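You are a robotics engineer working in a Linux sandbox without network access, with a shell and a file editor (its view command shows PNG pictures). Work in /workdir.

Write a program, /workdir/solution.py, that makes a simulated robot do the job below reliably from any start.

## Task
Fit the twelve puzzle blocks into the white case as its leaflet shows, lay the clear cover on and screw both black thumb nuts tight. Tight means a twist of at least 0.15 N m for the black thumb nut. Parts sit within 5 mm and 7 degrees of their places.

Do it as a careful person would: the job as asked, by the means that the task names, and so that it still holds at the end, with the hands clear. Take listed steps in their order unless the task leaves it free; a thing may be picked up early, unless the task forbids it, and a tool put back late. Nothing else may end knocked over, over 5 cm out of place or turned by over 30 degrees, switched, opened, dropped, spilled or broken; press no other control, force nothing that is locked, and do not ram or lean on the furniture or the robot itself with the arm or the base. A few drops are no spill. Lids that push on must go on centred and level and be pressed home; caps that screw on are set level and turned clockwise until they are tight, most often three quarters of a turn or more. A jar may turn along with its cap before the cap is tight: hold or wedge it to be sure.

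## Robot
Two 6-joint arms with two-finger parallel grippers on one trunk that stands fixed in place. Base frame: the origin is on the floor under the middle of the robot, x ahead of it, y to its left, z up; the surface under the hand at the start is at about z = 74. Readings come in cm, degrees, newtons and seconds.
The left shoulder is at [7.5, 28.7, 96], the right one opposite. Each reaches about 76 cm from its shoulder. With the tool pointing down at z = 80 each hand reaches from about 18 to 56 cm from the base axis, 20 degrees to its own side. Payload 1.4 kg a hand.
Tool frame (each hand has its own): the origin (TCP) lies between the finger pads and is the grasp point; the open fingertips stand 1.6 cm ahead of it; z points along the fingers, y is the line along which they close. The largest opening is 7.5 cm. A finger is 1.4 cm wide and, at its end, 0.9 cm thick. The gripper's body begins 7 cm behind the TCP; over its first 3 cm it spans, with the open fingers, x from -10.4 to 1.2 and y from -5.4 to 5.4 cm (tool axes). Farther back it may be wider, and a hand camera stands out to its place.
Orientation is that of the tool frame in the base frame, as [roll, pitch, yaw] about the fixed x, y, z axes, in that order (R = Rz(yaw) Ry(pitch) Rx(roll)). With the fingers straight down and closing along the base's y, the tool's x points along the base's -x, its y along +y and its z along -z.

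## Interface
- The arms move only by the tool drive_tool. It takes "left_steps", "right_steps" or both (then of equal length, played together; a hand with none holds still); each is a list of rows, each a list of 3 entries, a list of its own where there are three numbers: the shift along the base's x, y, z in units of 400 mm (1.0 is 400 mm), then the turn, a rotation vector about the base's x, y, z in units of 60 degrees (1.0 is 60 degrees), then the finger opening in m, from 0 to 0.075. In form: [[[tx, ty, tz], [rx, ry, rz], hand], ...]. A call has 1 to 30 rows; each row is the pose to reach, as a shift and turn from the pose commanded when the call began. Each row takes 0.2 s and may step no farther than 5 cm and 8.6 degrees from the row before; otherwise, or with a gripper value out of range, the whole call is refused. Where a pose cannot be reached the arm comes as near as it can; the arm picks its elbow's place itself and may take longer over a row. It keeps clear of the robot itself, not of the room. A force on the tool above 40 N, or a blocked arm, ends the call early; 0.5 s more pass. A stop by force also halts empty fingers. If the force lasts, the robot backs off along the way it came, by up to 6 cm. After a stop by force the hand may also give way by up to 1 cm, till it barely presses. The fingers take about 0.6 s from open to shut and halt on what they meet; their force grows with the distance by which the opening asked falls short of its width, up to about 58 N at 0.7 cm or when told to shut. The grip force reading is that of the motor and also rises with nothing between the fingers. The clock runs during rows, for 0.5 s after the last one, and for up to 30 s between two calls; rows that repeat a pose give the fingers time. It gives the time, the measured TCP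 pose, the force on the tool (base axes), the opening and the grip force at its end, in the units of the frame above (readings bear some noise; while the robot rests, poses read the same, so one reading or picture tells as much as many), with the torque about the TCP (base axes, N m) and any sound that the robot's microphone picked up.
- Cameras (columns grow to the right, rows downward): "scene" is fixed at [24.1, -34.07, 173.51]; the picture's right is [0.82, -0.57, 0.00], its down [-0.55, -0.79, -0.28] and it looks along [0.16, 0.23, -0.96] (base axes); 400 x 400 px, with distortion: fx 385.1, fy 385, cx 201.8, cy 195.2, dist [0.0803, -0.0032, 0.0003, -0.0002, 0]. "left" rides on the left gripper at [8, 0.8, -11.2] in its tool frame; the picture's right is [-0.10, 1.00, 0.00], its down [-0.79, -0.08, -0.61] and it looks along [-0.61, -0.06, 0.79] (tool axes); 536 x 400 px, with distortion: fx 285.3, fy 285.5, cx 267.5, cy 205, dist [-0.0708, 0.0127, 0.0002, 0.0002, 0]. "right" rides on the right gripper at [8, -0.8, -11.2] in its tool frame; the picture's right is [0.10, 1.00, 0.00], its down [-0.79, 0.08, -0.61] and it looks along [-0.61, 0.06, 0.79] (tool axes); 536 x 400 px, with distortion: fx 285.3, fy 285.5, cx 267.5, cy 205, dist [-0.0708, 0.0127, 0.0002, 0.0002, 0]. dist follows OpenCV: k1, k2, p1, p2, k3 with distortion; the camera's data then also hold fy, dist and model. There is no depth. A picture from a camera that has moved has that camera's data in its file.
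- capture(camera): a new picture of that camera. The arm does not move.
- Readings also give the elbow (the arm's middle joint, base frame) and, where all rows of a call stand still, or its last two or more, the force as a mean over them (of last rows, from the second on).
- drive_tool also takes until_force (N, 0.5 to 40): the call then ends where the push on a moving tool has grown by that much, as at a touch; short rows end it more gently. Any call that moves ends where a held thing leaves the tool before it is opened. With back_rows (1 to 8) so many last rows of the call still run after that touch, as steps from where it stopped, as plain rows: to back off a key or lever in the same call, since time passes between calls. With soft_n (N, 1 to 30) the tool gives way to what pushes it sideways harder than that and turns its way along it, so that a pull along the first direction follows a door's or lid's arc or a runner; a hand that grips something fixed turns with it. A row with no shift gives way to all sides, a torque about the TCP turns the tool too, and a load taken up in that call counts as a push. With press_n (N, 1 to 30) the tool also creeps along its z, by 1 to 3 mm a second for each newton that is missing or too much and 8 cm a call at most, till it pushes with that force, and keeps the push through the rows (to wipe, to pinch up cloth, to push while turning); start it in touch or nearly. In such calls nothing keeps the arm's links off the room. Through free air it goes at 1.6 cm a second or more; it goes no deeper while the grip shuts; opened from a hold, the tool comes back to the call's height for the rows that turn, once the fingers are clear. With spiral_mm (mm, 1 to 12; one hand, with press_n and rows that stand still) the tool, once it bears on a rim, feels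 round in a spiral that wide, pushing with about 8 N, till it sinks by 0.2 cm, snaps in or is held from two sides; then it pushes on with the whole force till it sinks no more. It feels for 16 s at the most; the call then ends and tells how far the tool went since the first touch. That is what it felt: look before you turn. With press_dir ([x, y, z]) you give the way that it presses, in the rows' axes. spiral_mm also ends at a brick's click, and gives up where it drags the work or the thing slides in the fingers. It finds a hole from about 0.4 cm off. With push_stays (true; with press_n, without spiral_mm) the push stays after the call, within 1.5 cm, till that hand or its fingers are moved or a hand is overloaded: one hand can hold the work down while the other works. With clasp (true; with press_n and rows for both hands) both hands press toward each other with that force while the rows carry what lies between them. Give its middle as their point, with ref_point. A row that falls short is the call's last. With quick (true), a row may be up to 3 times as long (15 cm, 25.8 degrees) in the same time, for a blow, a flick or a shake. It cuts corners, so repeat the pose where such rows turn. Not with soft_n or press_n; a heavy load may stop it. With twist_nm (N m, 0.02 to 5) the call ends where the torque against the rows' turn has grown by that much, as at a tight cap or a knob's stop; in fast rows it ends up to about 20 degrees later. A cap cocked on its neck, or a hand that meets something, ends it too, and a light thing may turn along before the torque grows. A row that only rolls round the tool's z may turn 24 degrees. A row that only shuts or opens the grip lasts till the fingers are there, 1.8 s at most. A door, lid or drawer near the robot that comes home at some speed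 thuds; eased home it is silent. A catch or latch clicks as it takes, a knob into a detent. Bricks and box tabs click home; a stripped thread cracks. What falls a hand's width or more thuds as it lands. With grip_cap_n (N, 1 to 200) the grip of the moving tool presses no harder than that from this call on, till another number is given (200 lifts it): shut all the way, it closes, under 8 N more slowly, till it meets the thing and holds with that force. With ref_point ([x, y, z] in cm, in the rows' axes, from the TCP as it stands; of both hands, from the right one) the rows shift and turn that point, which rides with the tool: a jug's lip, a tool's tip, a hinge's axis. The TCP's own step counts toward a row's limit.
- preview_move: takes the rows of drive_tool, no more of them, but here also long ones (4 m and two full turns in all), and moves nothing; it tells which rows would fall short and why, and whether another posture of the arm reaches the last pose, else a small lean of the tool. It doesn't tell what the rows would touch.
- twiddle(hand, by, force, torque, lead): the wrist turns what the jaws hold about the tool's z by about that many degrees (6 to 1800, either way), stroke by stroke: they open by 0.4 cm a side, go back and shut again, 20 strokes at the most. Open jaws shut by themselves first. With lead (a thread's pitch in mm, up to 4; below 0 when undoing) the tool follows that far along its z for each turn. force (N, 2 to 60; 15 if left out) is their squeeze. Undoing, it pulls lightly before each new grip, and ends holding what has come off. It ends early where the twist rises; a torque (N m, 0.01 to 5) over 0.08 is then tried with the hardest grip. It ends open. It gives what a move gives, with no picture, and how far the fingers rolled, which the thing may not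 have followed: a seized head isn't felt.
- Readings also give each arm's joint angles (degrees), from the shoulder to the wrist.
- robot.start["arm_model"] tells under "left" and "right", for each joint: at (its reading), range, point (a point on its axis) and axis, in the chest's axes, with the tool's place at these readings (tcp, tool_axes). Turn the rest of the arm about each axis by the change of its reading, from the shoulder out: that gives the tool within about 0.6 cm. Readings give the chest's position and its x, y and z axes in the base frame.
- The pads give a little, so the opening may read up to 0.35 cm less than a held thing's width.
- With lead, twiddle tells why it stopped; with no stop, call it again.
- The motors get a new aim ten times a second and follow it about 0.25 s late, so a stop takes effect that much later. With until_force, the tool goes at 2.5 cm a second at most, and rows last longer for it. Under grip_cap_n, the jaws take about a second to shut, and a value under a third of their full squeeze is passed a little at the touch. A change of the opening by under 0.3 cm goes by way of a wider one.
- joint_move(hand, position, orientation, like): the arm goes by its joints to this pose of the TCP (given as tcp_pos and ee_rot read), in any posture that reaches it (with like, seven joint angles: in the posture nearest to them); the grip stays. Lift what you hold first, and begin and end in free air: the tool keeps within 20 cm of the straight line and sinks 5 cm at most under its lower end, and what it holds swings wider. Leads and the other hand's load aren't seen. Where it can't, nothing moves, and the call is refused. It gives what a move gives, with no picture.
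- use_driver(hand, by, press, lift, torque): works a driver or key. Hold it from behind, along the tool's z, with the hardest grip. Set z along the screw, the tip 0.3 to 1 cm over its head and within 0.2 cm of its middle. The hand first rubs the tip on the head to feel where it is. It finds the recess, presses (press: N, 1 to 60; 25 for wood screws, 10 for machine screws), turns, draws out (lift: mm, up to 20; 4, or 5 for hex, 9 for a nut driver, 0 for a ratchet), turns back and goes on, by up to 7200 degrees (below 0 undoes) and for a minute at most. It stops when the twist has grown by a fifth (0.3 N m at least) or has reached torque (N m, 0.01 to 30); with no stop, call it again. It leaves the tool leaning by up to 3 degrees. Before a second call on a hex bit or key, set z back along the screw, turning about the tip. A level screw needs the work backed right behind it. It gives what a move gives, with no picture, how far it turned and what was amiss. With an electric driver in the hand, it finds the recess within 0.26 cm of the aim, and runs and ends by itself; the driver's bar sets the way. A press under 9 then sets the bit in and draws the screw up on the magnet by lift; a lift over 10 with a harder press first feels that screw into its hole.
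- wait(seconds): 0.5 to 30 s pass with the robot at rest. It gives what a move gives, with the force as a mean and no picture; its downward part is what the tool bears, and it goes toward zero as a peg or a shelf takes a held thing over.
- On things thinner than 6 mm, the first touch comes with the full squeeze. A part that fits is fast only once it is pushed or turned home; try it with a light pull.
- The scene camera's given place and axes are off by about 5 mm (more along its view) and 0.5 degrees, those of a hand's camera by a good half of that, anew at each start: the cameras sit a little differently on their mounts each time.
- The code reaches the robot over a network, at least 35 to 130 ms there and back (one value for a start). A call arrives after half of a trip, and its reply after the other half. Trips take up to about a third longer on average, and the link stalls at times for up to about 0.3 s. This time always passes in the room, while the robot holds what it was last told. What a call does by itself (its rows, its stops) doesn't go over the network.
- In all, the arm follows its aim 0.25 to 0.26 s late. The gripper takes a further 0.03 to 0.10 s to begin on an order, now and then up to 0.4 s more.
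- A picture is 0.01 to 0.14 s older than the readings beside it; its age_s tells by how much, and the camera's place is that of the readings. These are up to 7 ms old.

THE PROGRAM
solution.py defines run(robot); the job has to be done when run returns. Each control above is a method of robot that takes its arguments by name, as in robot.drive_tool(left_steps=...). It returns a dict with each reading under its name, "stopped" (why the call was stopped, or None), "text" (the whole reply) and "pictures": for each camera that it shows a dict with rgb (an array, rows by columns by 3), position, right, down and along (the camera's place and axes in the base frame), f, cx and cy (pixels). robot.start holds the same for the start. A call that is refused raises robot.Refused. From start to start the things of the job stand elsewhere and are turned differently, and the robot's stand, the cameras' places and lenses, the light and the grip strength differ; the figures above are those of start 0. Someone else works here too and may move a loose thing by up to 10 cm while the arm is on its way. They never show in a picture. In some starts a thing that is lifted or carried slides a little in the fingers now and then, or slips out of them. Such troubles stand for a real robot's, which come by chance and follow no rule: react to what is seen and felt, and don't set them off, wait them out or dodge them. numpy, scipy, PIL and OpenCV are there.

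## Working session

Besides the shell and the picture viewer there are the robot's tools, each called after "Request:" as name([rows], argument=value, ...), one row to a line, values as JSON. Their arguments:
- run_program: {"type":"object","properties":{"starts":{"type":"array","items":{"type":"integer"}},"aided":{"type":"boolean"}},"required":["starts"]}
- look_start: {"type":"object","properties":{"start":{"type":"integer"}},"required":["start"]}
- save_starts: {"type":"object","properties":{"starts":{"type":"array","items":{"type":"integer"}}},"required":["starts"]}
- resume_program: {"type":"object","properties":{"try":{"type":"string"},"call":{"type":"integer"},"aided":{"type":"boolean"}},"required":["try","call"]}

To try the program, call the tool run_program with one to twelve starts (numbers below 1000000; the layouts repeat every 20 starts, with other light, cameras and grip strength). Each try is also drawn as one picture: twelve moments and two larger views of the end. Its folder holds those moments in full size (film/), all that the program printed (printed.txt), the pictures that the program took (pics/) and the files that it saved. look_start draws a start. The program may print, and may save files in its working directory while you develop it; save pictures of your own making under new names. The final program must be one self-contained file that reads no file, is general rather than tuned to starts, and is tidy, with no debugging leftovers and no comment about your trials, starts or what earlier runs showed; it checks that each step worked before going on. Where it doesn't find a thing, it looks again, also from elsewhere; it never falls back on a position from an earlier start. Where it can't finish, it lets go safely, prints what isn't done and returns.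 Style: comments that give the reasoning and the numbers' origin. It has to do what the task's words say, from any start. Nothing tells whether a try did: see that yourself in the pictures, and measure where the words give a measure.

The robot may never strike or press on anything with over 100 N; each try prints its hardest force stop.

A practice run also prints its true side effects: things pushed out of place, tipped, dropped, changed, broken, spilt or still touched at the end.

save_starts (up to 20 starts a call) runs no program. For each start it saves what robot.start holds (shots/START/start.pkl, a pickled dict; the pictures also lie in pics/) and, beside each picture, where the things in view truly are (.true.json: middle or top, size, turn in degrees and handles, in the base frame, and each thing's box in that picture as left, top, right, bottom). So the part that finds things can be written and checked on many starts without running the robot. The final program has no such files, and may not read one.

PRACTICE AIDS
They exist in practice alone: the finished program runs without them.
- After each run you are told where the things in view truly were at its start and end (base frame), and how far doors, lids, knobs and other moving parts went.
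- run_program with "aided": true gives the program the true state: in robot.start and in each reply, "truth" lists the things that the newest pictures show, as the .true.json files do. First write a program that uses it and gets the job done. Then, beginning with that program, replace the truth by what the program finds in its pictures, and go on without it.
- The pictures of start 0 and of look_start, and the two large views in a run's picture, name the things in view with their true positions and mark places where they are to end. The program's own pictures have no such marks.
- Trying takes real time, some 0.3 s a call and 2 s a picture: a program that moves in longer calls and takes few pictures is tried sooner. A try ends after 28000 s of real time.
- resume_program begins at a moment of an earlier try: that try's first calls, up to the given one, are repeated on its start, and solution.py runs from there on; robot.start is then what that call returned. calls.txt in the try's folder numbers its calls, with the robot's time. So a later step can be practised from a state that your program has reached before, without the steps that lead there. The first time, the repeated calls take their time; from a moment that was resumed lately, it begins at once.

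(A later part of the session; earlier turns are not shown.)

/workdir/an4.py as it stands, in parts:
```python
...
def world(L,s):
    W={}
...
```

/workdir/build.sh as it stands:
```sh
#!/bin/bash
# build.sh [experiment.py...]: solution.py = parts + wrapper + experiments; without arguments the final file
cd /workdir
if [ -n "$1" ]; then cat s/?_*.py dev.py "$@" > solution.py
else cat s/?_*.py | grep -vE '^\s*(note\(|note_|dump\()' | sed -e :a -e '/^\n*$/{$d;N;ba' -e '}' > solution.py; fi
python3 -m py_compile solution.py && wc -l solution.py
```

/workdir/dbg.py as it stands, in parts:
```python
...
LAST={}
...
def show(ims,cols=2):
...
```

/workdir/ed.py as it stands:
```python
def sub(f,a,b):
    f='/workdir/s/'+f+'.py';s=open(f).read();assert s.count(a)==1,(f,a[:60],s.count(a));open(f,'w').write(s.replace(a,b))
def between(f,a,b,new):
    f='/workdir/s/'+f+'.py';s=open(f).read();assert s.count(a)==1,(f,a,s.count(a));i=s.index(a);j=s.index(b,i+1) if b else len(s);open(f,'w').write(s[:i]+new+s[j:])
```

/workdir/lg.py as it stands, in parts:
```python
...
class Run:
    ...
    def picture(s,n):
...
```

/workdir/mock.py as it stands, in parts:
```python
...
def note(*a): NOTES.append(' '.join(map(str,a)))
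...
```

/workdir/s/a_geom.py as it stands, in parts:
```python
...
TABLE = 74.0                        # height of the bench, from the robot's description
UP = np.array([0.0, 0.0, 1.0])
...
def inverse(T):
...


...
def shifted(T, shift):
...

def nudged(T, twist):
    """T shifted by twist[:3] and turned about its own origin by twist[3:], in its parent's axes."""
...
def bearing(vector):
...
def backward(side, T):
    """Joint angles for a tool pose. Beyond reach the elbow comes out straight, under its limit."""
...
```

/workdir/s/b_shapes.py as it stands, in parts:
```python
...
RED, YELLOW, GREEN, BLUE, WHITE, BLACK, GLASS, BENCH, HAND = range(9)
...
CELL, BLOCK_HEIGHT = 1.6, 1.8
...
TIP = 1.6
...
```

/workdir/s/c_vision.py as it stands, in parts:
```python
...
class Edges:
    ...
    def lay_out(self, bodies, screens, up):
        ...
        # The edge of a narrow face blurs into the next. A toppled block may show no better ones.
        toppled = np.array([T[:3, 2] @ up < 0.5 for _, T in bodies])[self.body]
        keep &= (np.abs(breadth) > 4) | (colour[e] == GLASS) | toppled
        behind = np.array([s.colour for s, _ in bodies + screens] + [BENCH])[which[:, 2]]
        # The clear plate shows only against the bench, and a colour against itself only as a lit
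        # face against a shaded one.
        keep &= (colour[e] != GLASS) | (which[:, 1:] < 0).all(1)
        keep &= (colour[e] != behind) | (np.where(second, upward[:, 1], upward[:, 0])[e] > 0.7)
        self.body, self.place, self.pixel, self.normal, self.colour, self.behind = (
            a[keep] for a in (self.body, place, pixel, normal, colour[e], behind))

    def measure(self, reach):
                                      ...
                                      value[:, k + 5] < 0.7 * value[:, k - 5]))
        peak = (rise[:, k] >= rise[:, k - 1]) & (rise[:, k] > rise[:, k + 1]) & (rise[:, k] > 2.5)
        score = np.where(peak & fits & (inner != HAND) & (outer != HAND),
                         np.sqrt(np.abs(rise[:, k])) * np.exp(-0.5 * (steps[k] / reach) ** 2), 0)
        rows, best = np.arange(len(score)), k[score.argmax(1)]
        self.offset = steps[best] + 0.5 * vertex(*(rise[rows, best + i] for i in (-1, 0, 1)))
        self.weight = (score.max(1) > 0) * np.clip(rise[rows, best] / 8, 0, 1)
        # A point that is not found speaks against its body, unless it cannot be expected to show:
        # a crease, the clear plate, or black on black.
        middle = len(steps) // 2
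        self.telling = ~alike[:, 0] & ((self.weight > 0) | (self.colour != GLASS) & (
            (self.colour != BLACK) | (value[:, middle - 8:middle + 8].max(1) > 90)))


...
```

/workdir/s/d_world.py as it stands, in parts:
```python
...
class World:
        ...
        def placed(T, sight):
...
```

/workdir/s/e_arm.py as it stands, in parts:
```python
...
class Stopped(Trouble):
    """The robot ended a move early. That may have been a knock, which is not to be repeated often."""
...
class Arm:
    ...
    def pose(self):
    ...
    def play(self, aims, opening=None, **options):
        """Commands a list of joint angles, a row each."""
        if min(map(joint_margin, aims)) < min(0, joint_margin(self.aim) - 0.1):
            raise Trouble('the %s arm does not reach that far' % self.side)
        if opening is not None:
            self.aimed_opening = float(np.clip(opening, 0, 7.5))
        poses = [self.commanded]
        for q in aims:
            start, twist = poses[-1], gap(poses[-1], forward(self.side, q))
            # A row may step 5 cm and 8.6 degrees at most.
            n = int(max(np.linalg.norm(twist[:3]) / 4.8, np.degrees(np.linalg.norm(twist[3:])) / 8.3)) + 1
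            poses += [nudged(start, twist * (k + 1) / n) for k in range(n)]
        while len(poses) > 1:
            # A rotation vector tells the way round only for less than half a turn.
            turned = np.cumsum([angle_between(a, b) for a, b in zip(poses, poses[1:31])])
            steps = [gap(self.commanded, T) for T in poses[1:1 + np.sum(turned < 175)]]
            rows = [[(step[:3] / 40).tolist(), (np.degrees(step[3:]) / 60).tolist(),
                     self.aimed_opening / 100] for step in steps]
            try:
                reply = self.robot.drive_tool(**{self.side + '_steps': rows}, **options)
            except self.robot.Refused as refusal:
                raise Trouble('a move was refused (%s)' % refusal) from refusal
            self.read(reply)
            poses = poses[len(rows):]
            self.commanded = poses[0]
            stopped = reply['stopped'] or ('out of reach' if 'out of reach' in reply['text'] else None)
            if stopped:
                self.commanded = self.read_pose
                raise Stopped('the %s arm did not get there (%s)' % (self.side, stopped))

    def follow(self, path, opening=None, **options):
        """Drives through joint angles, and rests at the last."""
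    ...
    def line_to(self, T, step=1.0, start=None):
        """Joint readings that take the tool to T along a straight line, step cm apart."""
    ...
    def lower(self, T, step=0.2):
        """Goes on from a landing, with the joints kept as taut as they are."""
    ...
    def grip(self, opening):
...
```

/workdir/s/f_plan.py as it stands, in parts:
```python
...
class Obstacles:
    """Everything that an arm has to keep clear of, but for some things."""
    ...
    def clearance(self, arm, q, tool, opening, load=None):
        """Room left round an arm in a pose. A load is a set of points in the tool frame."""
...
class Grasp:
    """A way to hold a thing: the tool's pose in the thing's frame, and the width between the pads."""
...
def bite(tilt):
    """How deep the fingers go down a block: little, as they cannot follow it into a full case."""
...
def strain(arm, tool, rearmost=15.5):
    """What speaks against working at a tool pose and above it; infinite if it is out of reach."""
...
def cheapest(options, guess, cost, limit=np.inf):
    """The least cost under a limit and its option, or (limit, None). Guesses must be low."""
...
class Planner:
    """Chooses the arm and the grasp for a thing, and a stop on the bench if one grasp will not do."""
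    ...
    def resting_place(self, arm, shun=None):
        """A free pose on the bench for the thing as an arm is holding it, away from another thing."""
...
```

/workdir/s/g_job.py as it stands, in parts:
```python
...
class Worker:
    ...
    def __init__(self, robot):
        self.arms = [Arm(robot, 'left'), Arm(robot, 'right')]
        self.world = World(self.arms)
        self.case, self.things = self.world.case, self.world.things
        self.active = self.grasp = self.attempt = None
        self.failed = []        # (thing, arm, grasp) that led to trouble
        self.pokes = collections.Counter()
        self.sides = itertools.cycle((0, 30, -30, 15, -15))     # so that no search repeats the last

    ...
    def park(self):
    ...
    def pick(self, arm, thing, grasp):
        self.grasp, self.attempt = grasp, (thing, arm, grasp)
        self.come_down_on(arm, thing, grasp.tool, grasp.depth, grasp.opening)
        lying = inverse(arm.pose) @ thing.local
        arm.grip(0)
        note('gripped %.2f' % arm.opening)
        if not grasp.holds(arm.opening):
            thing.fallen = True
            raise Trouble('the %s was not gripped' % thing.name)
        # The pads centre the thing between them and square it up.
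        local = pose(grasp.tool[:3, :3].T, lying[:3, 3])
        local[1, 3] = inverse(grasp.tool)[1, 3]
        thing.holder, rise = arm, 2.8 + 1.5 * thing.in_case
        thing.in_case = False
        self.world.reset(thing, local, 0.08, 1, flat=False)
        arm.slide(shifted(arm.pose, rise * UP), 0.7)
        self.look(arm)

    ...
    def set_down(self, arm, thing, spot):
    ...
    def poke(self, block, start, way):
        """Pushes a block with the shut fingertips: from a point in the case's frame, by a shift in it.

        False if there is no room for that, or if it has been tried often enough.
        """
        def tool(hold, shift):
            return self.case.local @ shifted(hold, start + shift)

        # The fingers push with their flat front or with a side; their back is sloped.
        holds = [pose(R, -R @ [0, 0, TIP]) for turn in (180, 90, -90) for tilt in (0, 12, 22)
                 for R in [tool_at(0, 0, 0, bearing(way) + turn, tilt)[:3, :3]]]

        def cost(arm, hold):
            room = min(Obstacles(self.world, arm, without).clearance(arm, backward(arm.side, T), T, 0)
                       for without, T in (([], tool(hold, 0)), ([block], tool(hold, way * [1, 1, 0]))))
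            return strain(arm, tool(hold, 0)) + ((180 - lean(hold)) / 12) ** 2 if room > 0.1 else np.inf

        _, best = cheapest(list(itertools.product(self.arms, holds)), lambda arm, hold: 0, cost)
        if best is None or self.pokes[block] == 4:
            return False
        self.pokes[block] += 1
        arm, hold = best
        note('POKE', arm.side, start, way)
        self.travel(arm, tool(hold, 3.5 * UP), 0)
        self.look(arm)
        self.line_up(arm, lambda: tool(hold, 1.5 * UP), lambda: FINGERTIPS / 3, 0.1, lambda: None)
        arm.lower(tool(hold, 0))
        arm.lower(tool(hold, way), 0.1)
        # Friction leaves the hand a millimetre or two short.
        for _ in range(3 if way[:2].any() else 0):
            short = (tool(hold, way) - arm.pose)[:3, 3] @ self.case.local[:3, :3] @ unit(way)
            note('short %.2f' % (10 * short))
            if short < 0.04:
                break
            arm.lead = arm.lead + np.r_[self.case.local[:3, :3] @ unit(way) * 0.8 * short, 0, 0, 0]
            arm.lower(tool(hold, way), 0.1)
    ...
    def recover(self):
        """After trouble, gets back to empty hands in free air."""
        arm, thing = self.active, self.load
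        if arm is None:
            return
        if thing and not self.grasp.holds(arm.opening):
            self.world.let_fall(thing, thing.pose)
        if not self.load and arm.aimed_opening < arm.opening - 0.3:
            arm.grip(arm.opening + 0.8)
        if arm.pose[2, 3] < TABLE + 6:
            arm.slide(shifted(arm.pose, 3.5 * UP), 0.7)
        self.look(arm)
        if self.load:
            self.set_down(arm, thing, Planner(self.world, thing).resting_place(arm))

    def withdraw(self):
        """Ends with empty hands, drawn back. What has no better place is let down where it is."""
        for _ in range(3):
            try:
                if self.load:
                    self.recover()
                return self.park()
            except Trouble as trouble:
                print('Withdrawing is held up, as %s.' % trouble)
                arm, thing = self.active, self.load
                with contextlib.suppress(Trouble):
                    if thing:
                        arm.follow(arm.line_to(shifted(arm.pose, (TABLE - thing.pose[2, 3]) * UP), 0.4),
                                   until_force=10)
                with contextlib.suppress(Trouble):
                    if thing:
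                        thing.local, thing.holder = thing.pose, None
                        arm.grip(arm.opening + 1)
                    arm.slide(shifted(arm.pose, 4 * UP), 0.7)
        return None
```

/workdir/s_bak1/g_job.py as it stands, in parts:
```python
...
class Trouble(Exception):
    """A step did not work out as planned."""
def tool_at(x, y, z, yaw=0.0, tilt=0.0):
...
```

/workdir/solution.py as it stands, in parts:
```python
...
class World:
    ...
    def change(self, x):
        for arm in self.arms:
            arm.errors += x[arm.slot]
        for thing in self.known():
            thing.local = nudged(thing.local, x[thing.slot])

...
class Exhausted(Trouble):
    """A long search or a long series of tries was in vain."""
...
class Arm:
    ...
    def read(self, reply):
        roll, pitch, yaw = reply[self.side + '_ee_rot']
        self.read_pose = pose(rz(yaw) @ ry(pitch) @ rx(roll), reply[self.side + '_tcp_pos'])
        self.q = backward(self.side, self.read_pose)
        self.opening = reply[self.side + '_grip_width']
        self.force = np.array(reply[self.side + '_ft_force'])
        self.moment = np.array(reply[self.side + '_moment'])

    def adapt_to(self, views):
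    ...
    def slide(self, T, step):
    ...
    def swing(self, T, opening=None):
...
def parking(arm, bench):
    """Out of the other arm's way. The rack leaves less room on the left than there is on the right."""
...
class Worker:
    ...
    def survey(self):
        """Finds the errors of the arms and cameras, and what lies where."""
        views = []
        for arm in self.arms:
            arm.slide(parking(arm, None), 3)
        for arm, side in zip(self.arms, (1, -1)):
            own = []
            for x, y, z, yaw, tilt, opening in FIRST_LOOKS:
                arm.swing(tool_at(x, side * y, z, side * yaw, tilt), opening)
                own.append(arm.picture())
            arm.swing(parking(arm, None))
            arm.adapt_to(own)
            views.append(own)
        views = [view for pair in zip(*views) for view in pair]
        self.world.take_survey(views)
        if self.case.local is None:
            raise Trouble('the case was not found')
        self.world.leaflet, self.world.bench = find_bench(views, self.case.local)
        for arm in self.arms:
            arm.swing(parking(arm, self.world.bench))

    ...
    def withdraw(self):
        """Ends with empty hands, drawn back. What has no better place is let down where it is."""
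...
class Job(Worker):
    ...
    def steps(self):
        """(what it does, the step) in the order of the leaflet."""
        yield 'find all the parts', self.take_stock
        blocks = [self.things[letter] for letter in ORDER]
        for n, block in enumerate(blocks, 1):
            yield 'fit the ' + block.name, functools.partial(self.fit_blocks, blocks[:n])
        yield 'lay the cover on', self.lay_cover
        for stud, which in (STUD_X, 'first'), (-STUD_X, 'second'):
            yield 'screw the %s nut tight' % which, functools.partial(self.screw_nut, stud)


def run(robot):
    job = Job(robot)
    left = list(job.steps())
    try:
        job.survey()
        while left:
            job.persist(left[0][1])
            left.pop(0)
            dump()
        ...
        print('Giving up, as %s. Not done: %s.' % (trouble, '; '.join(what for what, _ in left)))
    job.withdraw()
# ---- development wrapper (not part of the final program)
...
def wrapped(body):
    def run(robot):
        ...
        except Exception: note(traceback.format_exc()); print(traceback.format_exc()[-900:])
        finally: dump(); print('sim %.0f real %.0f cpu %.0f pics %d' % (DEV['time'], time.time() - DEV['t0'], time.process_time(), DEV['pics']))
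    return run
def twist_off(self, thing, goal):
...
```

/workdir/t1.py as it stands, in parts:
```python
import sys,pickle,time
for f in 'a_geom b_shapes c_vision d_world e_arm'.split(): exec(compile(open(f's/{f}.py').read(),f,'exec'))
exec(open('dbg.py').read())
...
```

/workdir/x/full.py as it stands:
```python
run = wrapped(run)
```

```bash
cd /workdir; export OMP_NUM_THREADS=1; cp -r s s_bak10; python3 - <<'E'
from ed import *
sub('c_vision',"""        self.body, self.place, self.pixel, self.normal, self.colour, self.behind = (
            a[keep] for a in (self.body, place, pixel, normal, colour[e], behind))
""","""        self.body, self.place, self.pixel, self.normal, self.colour, self.behind, self.curved = (
            a[keep] for a in (self.body, place, pixel, normal, colour[e], behind, curved[e]))
""")
sub('c_vision',"""        # a crease, the clear plate, or black on black.
        middle = len(steps) // 2
        self.telling = ~alike[:, 0] & ((self.weight > 0) | (self.colour != GLASS) & (
            (self.colour != BLACK) | (value[:, middle - 8:middle + 8].max(1) > 90)))
""","""        # a crease, the clear plate, or a nut's glossy rim in deep shade.
        middle = len(steps) // 2
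        faint = (self.colour == GLASS) | self.curved & (value[:, middle - 8:middle + 8].max(1) <= 90)
        self.telling = ~alike[:, 0] & ((self.weight > 0) | ~faint)
""")
sub('e_arm',"""            stopped = reply['stopped'] or ('out of reach' if 'out of reach' in reply['text'] else None)
            if stopped:
                self.commanded = self.read_pose
                raise Stopped('the %s arm did not get there (%s)' % (self.side, stopped))
""","""            if reply['stopped'] or 'out of reach' in reply['text']:
                self.commanded = self.read_pose
                if reply['stopped']:
                    raise Stopped('the %s arm was stopped (%s)' % (self.side, reply['stopped']))
                raise Trouble('the %s arm fell short' % self.side)
""")
sub('g_job',"""        lying = inverse(arm.pose) @ thing.local
        arm.grip(0)
        note('gripped %.2f' % arm.opening)
        if not grasp.holds(arm.opening):
""","""        goal = thing.local @ grasp.tool
        # Friction now and then leaves the hand up to 5 mm high, which is most of its bite.
        if (arm.pose - goal)[2, 3] > 0.2:
            arm.lead = arm.lead - np.r_[min((arm.pose - goal)[2, 3], 0.5) * UP, 0, 0, 0]
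            arm.lower(goal)
            note('lower', 10 * (arm.pose - goal)[:3, 3])
        if (arm.pose - goal)[2, 3] > 0.5:
            thing.fallen = True
            raise Trouble('the fingers did not get down round the %s' % thing.name)
        lying = inverse(arm.pose) @ thing.local
        arm.grip(0)
        note('gripped %.2f' % arm.opening)
        if not grasp.holds(arm.opening):
""")
sub('g_job',"""            self.set_down(arm, thing, Planner(self.world, thing).resting_place(arm))

""","""            self.set_down(arm, thing, Planner(self.world, thing).resting_place(arm))
            # Edges hardly show a shift along a long thing, so it is looked at afresh.
            thing.fallen = True

""")
sub('g_job',"""        self.pokes = collections.Counter()
""","""        self.pokes = collections.defaultdict(list)              # by block: the ways that were tried
""")
between('g_job',"        # The fingers push with their flat front","        note('POKE'","""        # The fingers push with their flat front or with a side; their back is sloped.
        holds = {(turn, tilt): pose(R, -R @ [0, 0, TIP]) for turn in (180, 90, -90) for tilt in (0, 12, 22)
                 for R in [tool_at(0, 0, 0, bearing(way) + turn, tilt)[:3, :3]]}
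        tried = self.pokes[block]

        def guess(arm, angles):
            return (angles[1] / 12) ** 2 + 2 * tried.count((arm, angles))

        def cost(arm, angles):
            first, last = tool(holds[angles], 0), tool(holds[angles], way * [1, 1, 0])
            room = min(Obstacles(self.world, arm, without).clearance(arm, backward(arm.side, T), T, 0)
                       for without, T in (([], first), ([block], last)))
            return guess(arm, angles) + strain(arm, first) if room > 0.1 else np.inf

        _, best = cheapest(list(itertools.product(self.arms, holds)), guess, cost)
        if best is None or len(tried) == 4:
            return False
        tried.append(best)
        arm, hold = best[0], holds[best[1]]
""")
E
sed -n '/def poke/,/return True/p' s/g_job.py; grep -n "fallen" s/*.py | cut -c1-150
```

```text
    def poke(self, block, start, way):
        """Pushes a block with the shut fingertips: from a point in the case's frame, by a shift in it.

        False if there is no room for that, or if it has been tried often enough.
        """
        def tool(hold, shift):
            return self.case.local @ shifted(hold, start + shift)

        # The fingers push with their flat front or with a side; their back is sloped.
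        holds = {(turn, tilt): pose(R, -R @ [0, 0, TIP]) for turn in (180, 90, -90) for tilt in (0, 12, 22)
                 for R in [tool_at(0, 0, 0, bearing(way) + turn, tilt)[:3, :3]]}
        tried = self.pokes[block]

        def guess(arm, angles):
            return (angles[1] / 12) ** 2 + 2 * tried.count((arm, angles))

        def cost(arm, angles):
            first, last = tool(holds[angles], 0), tool(holds[angles], way * [1, 1, 0])
            room = min(Obstacles(self.world, arm, without).clearance(arm, backward(arm.side, T), T, 0)
                       for without, T in (([], first), ([block], last)))
            return guess(arm, angles) + strain(arm, first) if room > 0.1 else np.inf

        _, best = cheapest(list(itertools.product(self.arms, holds)), guess, cost)
        if best is None or len(tried) == 4:
            return False
        tried.append(best)
        arm, hold = best[0], holds[best[1]]
        note('POKE', arm.side, start, way)
        self.travel(arm, tool(hold, 3.5 * UP), 0)
        self.look(arm)
        self.line_up(arm, lambda: tool(hold, 1.5 * UP), lambda: FINGERTIPS / 3, 0.1, lambda: None)
        arm.lower(tool(hold, 0))
        arm.lower(tool(hold, way), 0.1)
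        # Friction leaves the hand a millimetre or two short.
        for _ in range(3 if way[:2].any() else 0):
            short = (tool(hold, way) - arm.pose)[:3, 3] @ self.case.local[:3, :3] @ unit(way)
            note('short %.2f' % (10 * short))
            if short < 0.04:
                break
            arm.lead = arm.lead + np.r_[self.case.local[:3, :3] @ unit(way) * 0.8 * short, 0, 0, 0]
            arm.lower(tool(hold, way), 0.1)
        arm.lower(tool(hold, 0.3 * UP))
        arm.slide(shifted(arm.pose, 3.5 * UP), 0.7)
        self.look(arm)
        return True
s/d_world.py:10:        self.fallen = False     # it may have toppled, and has yet to be examined
s/d_world.py:88:            thing.fallen = isinstance(thing.shape, Block)
s/d_world.py:94:        thing.holder, thing.sure, thing.fallen = None, False, True
s/d_world.py:233:    def search_fallen(self, thing, sights):
s/d_world.py:270:        note('fallen', thing.name, best[:3, 3], 'lean %.0f' % lean(best), best[:2, 2], score(best), score(best, np.abs))
s/g_job.py:78:            if thing.fallen or n == 3 and not thing.sure and thing is not self.case and thing.local is not None:
s/g_job.py:87:        """Finds out how a thing lies that may have fallen. That takes pictures from several sides."""
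s/g_job.py:92:        found = self.world.search_fallen(thing, sights)
s/g_job.py:93:        thing.sure, thing.fallen = found is not None, False
s/g_job.py:166:            thing.fallen = True
s/g_job.py:172:            thing.fallen = True
s/g_job.py:204:        self.let_go(arm, thing.fallen)
s/g_job.py:260:        wanted.fallen = True
s/g_job.py:324:            thing.fallen = True
s/h_job.py:118:        # If it has fallen into the case, it hides others and has to be seen to first.
```

```bash
cd /workdir; export OMP_NUM_THREADS=1; python3 - <<'E'
from ed import *
sub('e_arm',"""        self.force = np.array(reply[self.side + '_ft_force'])
        self.moment = np.array(reply[self.side + '_moment'])
""","""        note_force = self.force = np.array(reply[self.side + '_ft_force'])
        note_moment = self.moment = np.array(reply[self.side + '_moment'])
""")
sub('g_job',"""        views = []
        for arm in self.arms:
            arm.slide(parking(arm, None), 3)
""","""        views, turn = [], next(self.sides) / 3
        for arm in self.arms:
            arm.slide(parking(arm, None), 3)
""")
sub('g_job',"arm.swing(tool_at(x, side * y, z, side * yaw, tilt), opening)","arm.swing(tool_at(x, side * y, z, side * (yaw + turn), tilt), opening)")
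sub('g_job',"            raise Trouble('the case was not found')","            raise Exhausted('the case was not found')")
sub('g_job',"""        for arm in self.arms:
            arm.swing(parking(arm, self.world.bench))
""","""        for arm in self.arms:
            arm.swing(parking(arm, self.world.bench))
        return True
""")
sub('h_job',"""        yield 'find all the parts', self.take_stock
""","""        yield 'find the case', self.survey
        yield 'find all the parts', self.take_stock
""")
sub('h_job',"""        job.survey()
        while left:""","""        while left:""")
sub('h_job',"""    job.withdraw()""","""    finally:
        job.withdraw()""")
E
./build.sh; python3 -m pyflakes solution.py; python3 -m pycodestyle --max-line-length=110 solution.py | head; awk 'length>100' solution.py | wc -l; awk 'length>110 {print FILENAME": "FNR": "$0}' solution.py; python3 - <<'E'
import re,collections
s=open('/workdir/solution.py').read()
c=collections.Counter(re.findall(r'[A-Za-z_]\w*',re.sub(r'#.*','',s)))
names=set(re.findall(r'def (\w+)',s))|set(re.findall(r'self\.(\w+)',s))|set(re.findall(r'\b([A-Z_]{3,})\b',s))
print([n for n in names if c[n]<2])
E
```

```text
2392 solution.py
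77
solution.py: 1042:                 poses = [placed(nudged(T, np.r_[0, 0, 0, tilt, 0]), (camera - T)[:3, 3]) for T, camera in hits]
solution.py: 1607:         grasp = Grasp(block, np.zeros(2), BLOCK_HEIGHT, yaw, tilt, 1.1, abs((cell - cells.mean(0)) @ along) / 4)
solution.py: 1910:             if thing.fallen or n == 3 and not thing.sure and thing is not self.case and thing.local is not None:
['IPVYXLZFTUNW', 'MORPH_ELLIPSE', 'MORPH_CLOSE', 'INTER_LINEAR', 'IPPYYYYVVV', 'INTER_NEAREST', 'CC_STAT_AREA', 'ITUVWX', 'ITWWNNFZZU', 'TM_CCORR', 'TCP', 'ITWXFFFZUU', 'TTTWWNNNUU', 'IPPXYLLLLV', 'IPXXXFZZLV']
python3.13: No module named pyflakes
python3.13: No module named pycodestyle
```

```bash
cd /workdir; export OMP_NUM_THREADS=1; python3 - <<'E'
from ed import *
sub('d_world',"""                poses = [placed(nudged(T, np.r_[0, 0, 0, tilt, 0]), (camera - T)[:3, 3]) for T, camera in hits]
""","""                poses = [placed(nudged(T, np.r_[0, 0, 0, tilt, 0]), (camera - T)[:3, 3])
                         for T, camera in hits]
""")
sub('f_plan',"""        grasp = Grasp(block, np.zeros(2), BLOCK_HEIGHT, yaw, tilt, 1.1, abs((cell - cells.mean(0)) @ along) / 4)
""","""        off_centre = abs((cell - cells.mean(0)) @ along)
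        grasp = Grasp(block, np.zeros(2), BLOCK_HEIGHT, yaw, tilt, 1.1, off_centre / 4)
""")
sub('g_job',"""            if thing.fallen or n == 3 and not thing.sure and thing is not self.case and thing.local is not None:
""","""            # What three looks have not shown where it was may well have toppled there.
            gone = n == 3 and not thing.sure and thing.local is not None
            if thing.fallen or gone and thing is not self.case:
""")
between('g_job',"    def withdraw(self):",None,'''    def withdraw(self):
        """Ends with empty hands, drawn back. What has no better place is let down where it is."""
        for _ in range(3):
            try:
                self.recover()
                self.park()
                return
            except Trouble as trouble:
                print('Withdrawing is held up, as %s.' % trouble)
            arm, thing = self.active, self.load
            if thing:
                with contextlib.suppress(Trouble):
                    on_bench = shifted(arm.pose, (TABLE - thing.pose[2, 3]) * UP)
                    arm.follow(arm.line_to(on_bench, 0.4), until_force=10)
                thing.local, thing.holder = thing.pose, None
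            with contextlib.suppress(Trouble):
                arm.grip(arm.opening + 1)
                arm.slide(shifted(arm.pose, 4 * UP), 0.7)


''')
E
./build.sh; python3 - <<'E'
from lg import *
r=Run('029_69')
ims=[cv2.resize(r.picture(n)['rgb'],None,fx=1.5,fy=1.5,interpolation=cv2.INTER_CUBIC) for n in (8,14)]
show(ims,2)
E
```

```text
2394 solution.py
```

View /workdir/v/a.png

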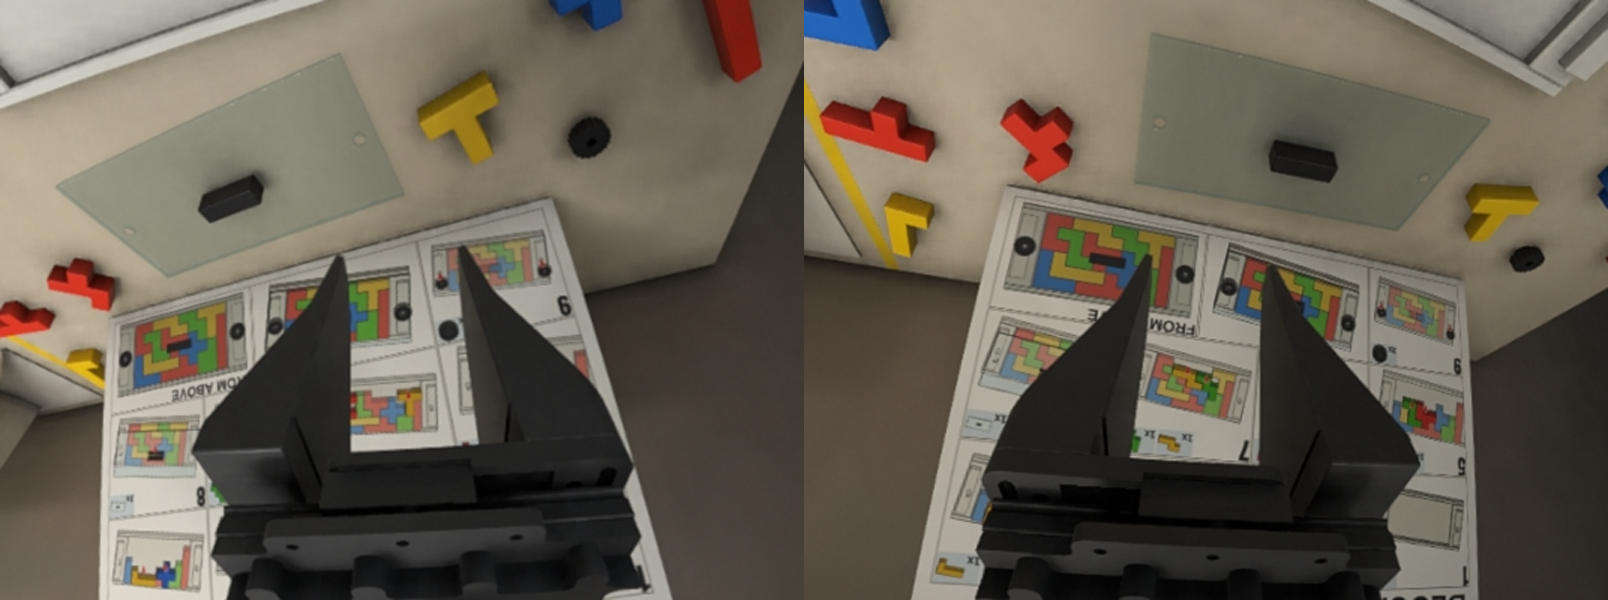

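```bash
cd /workdir; ./build.sh x/full.py; cp -r s s_bak11
```

```text
2472 solution.py
```

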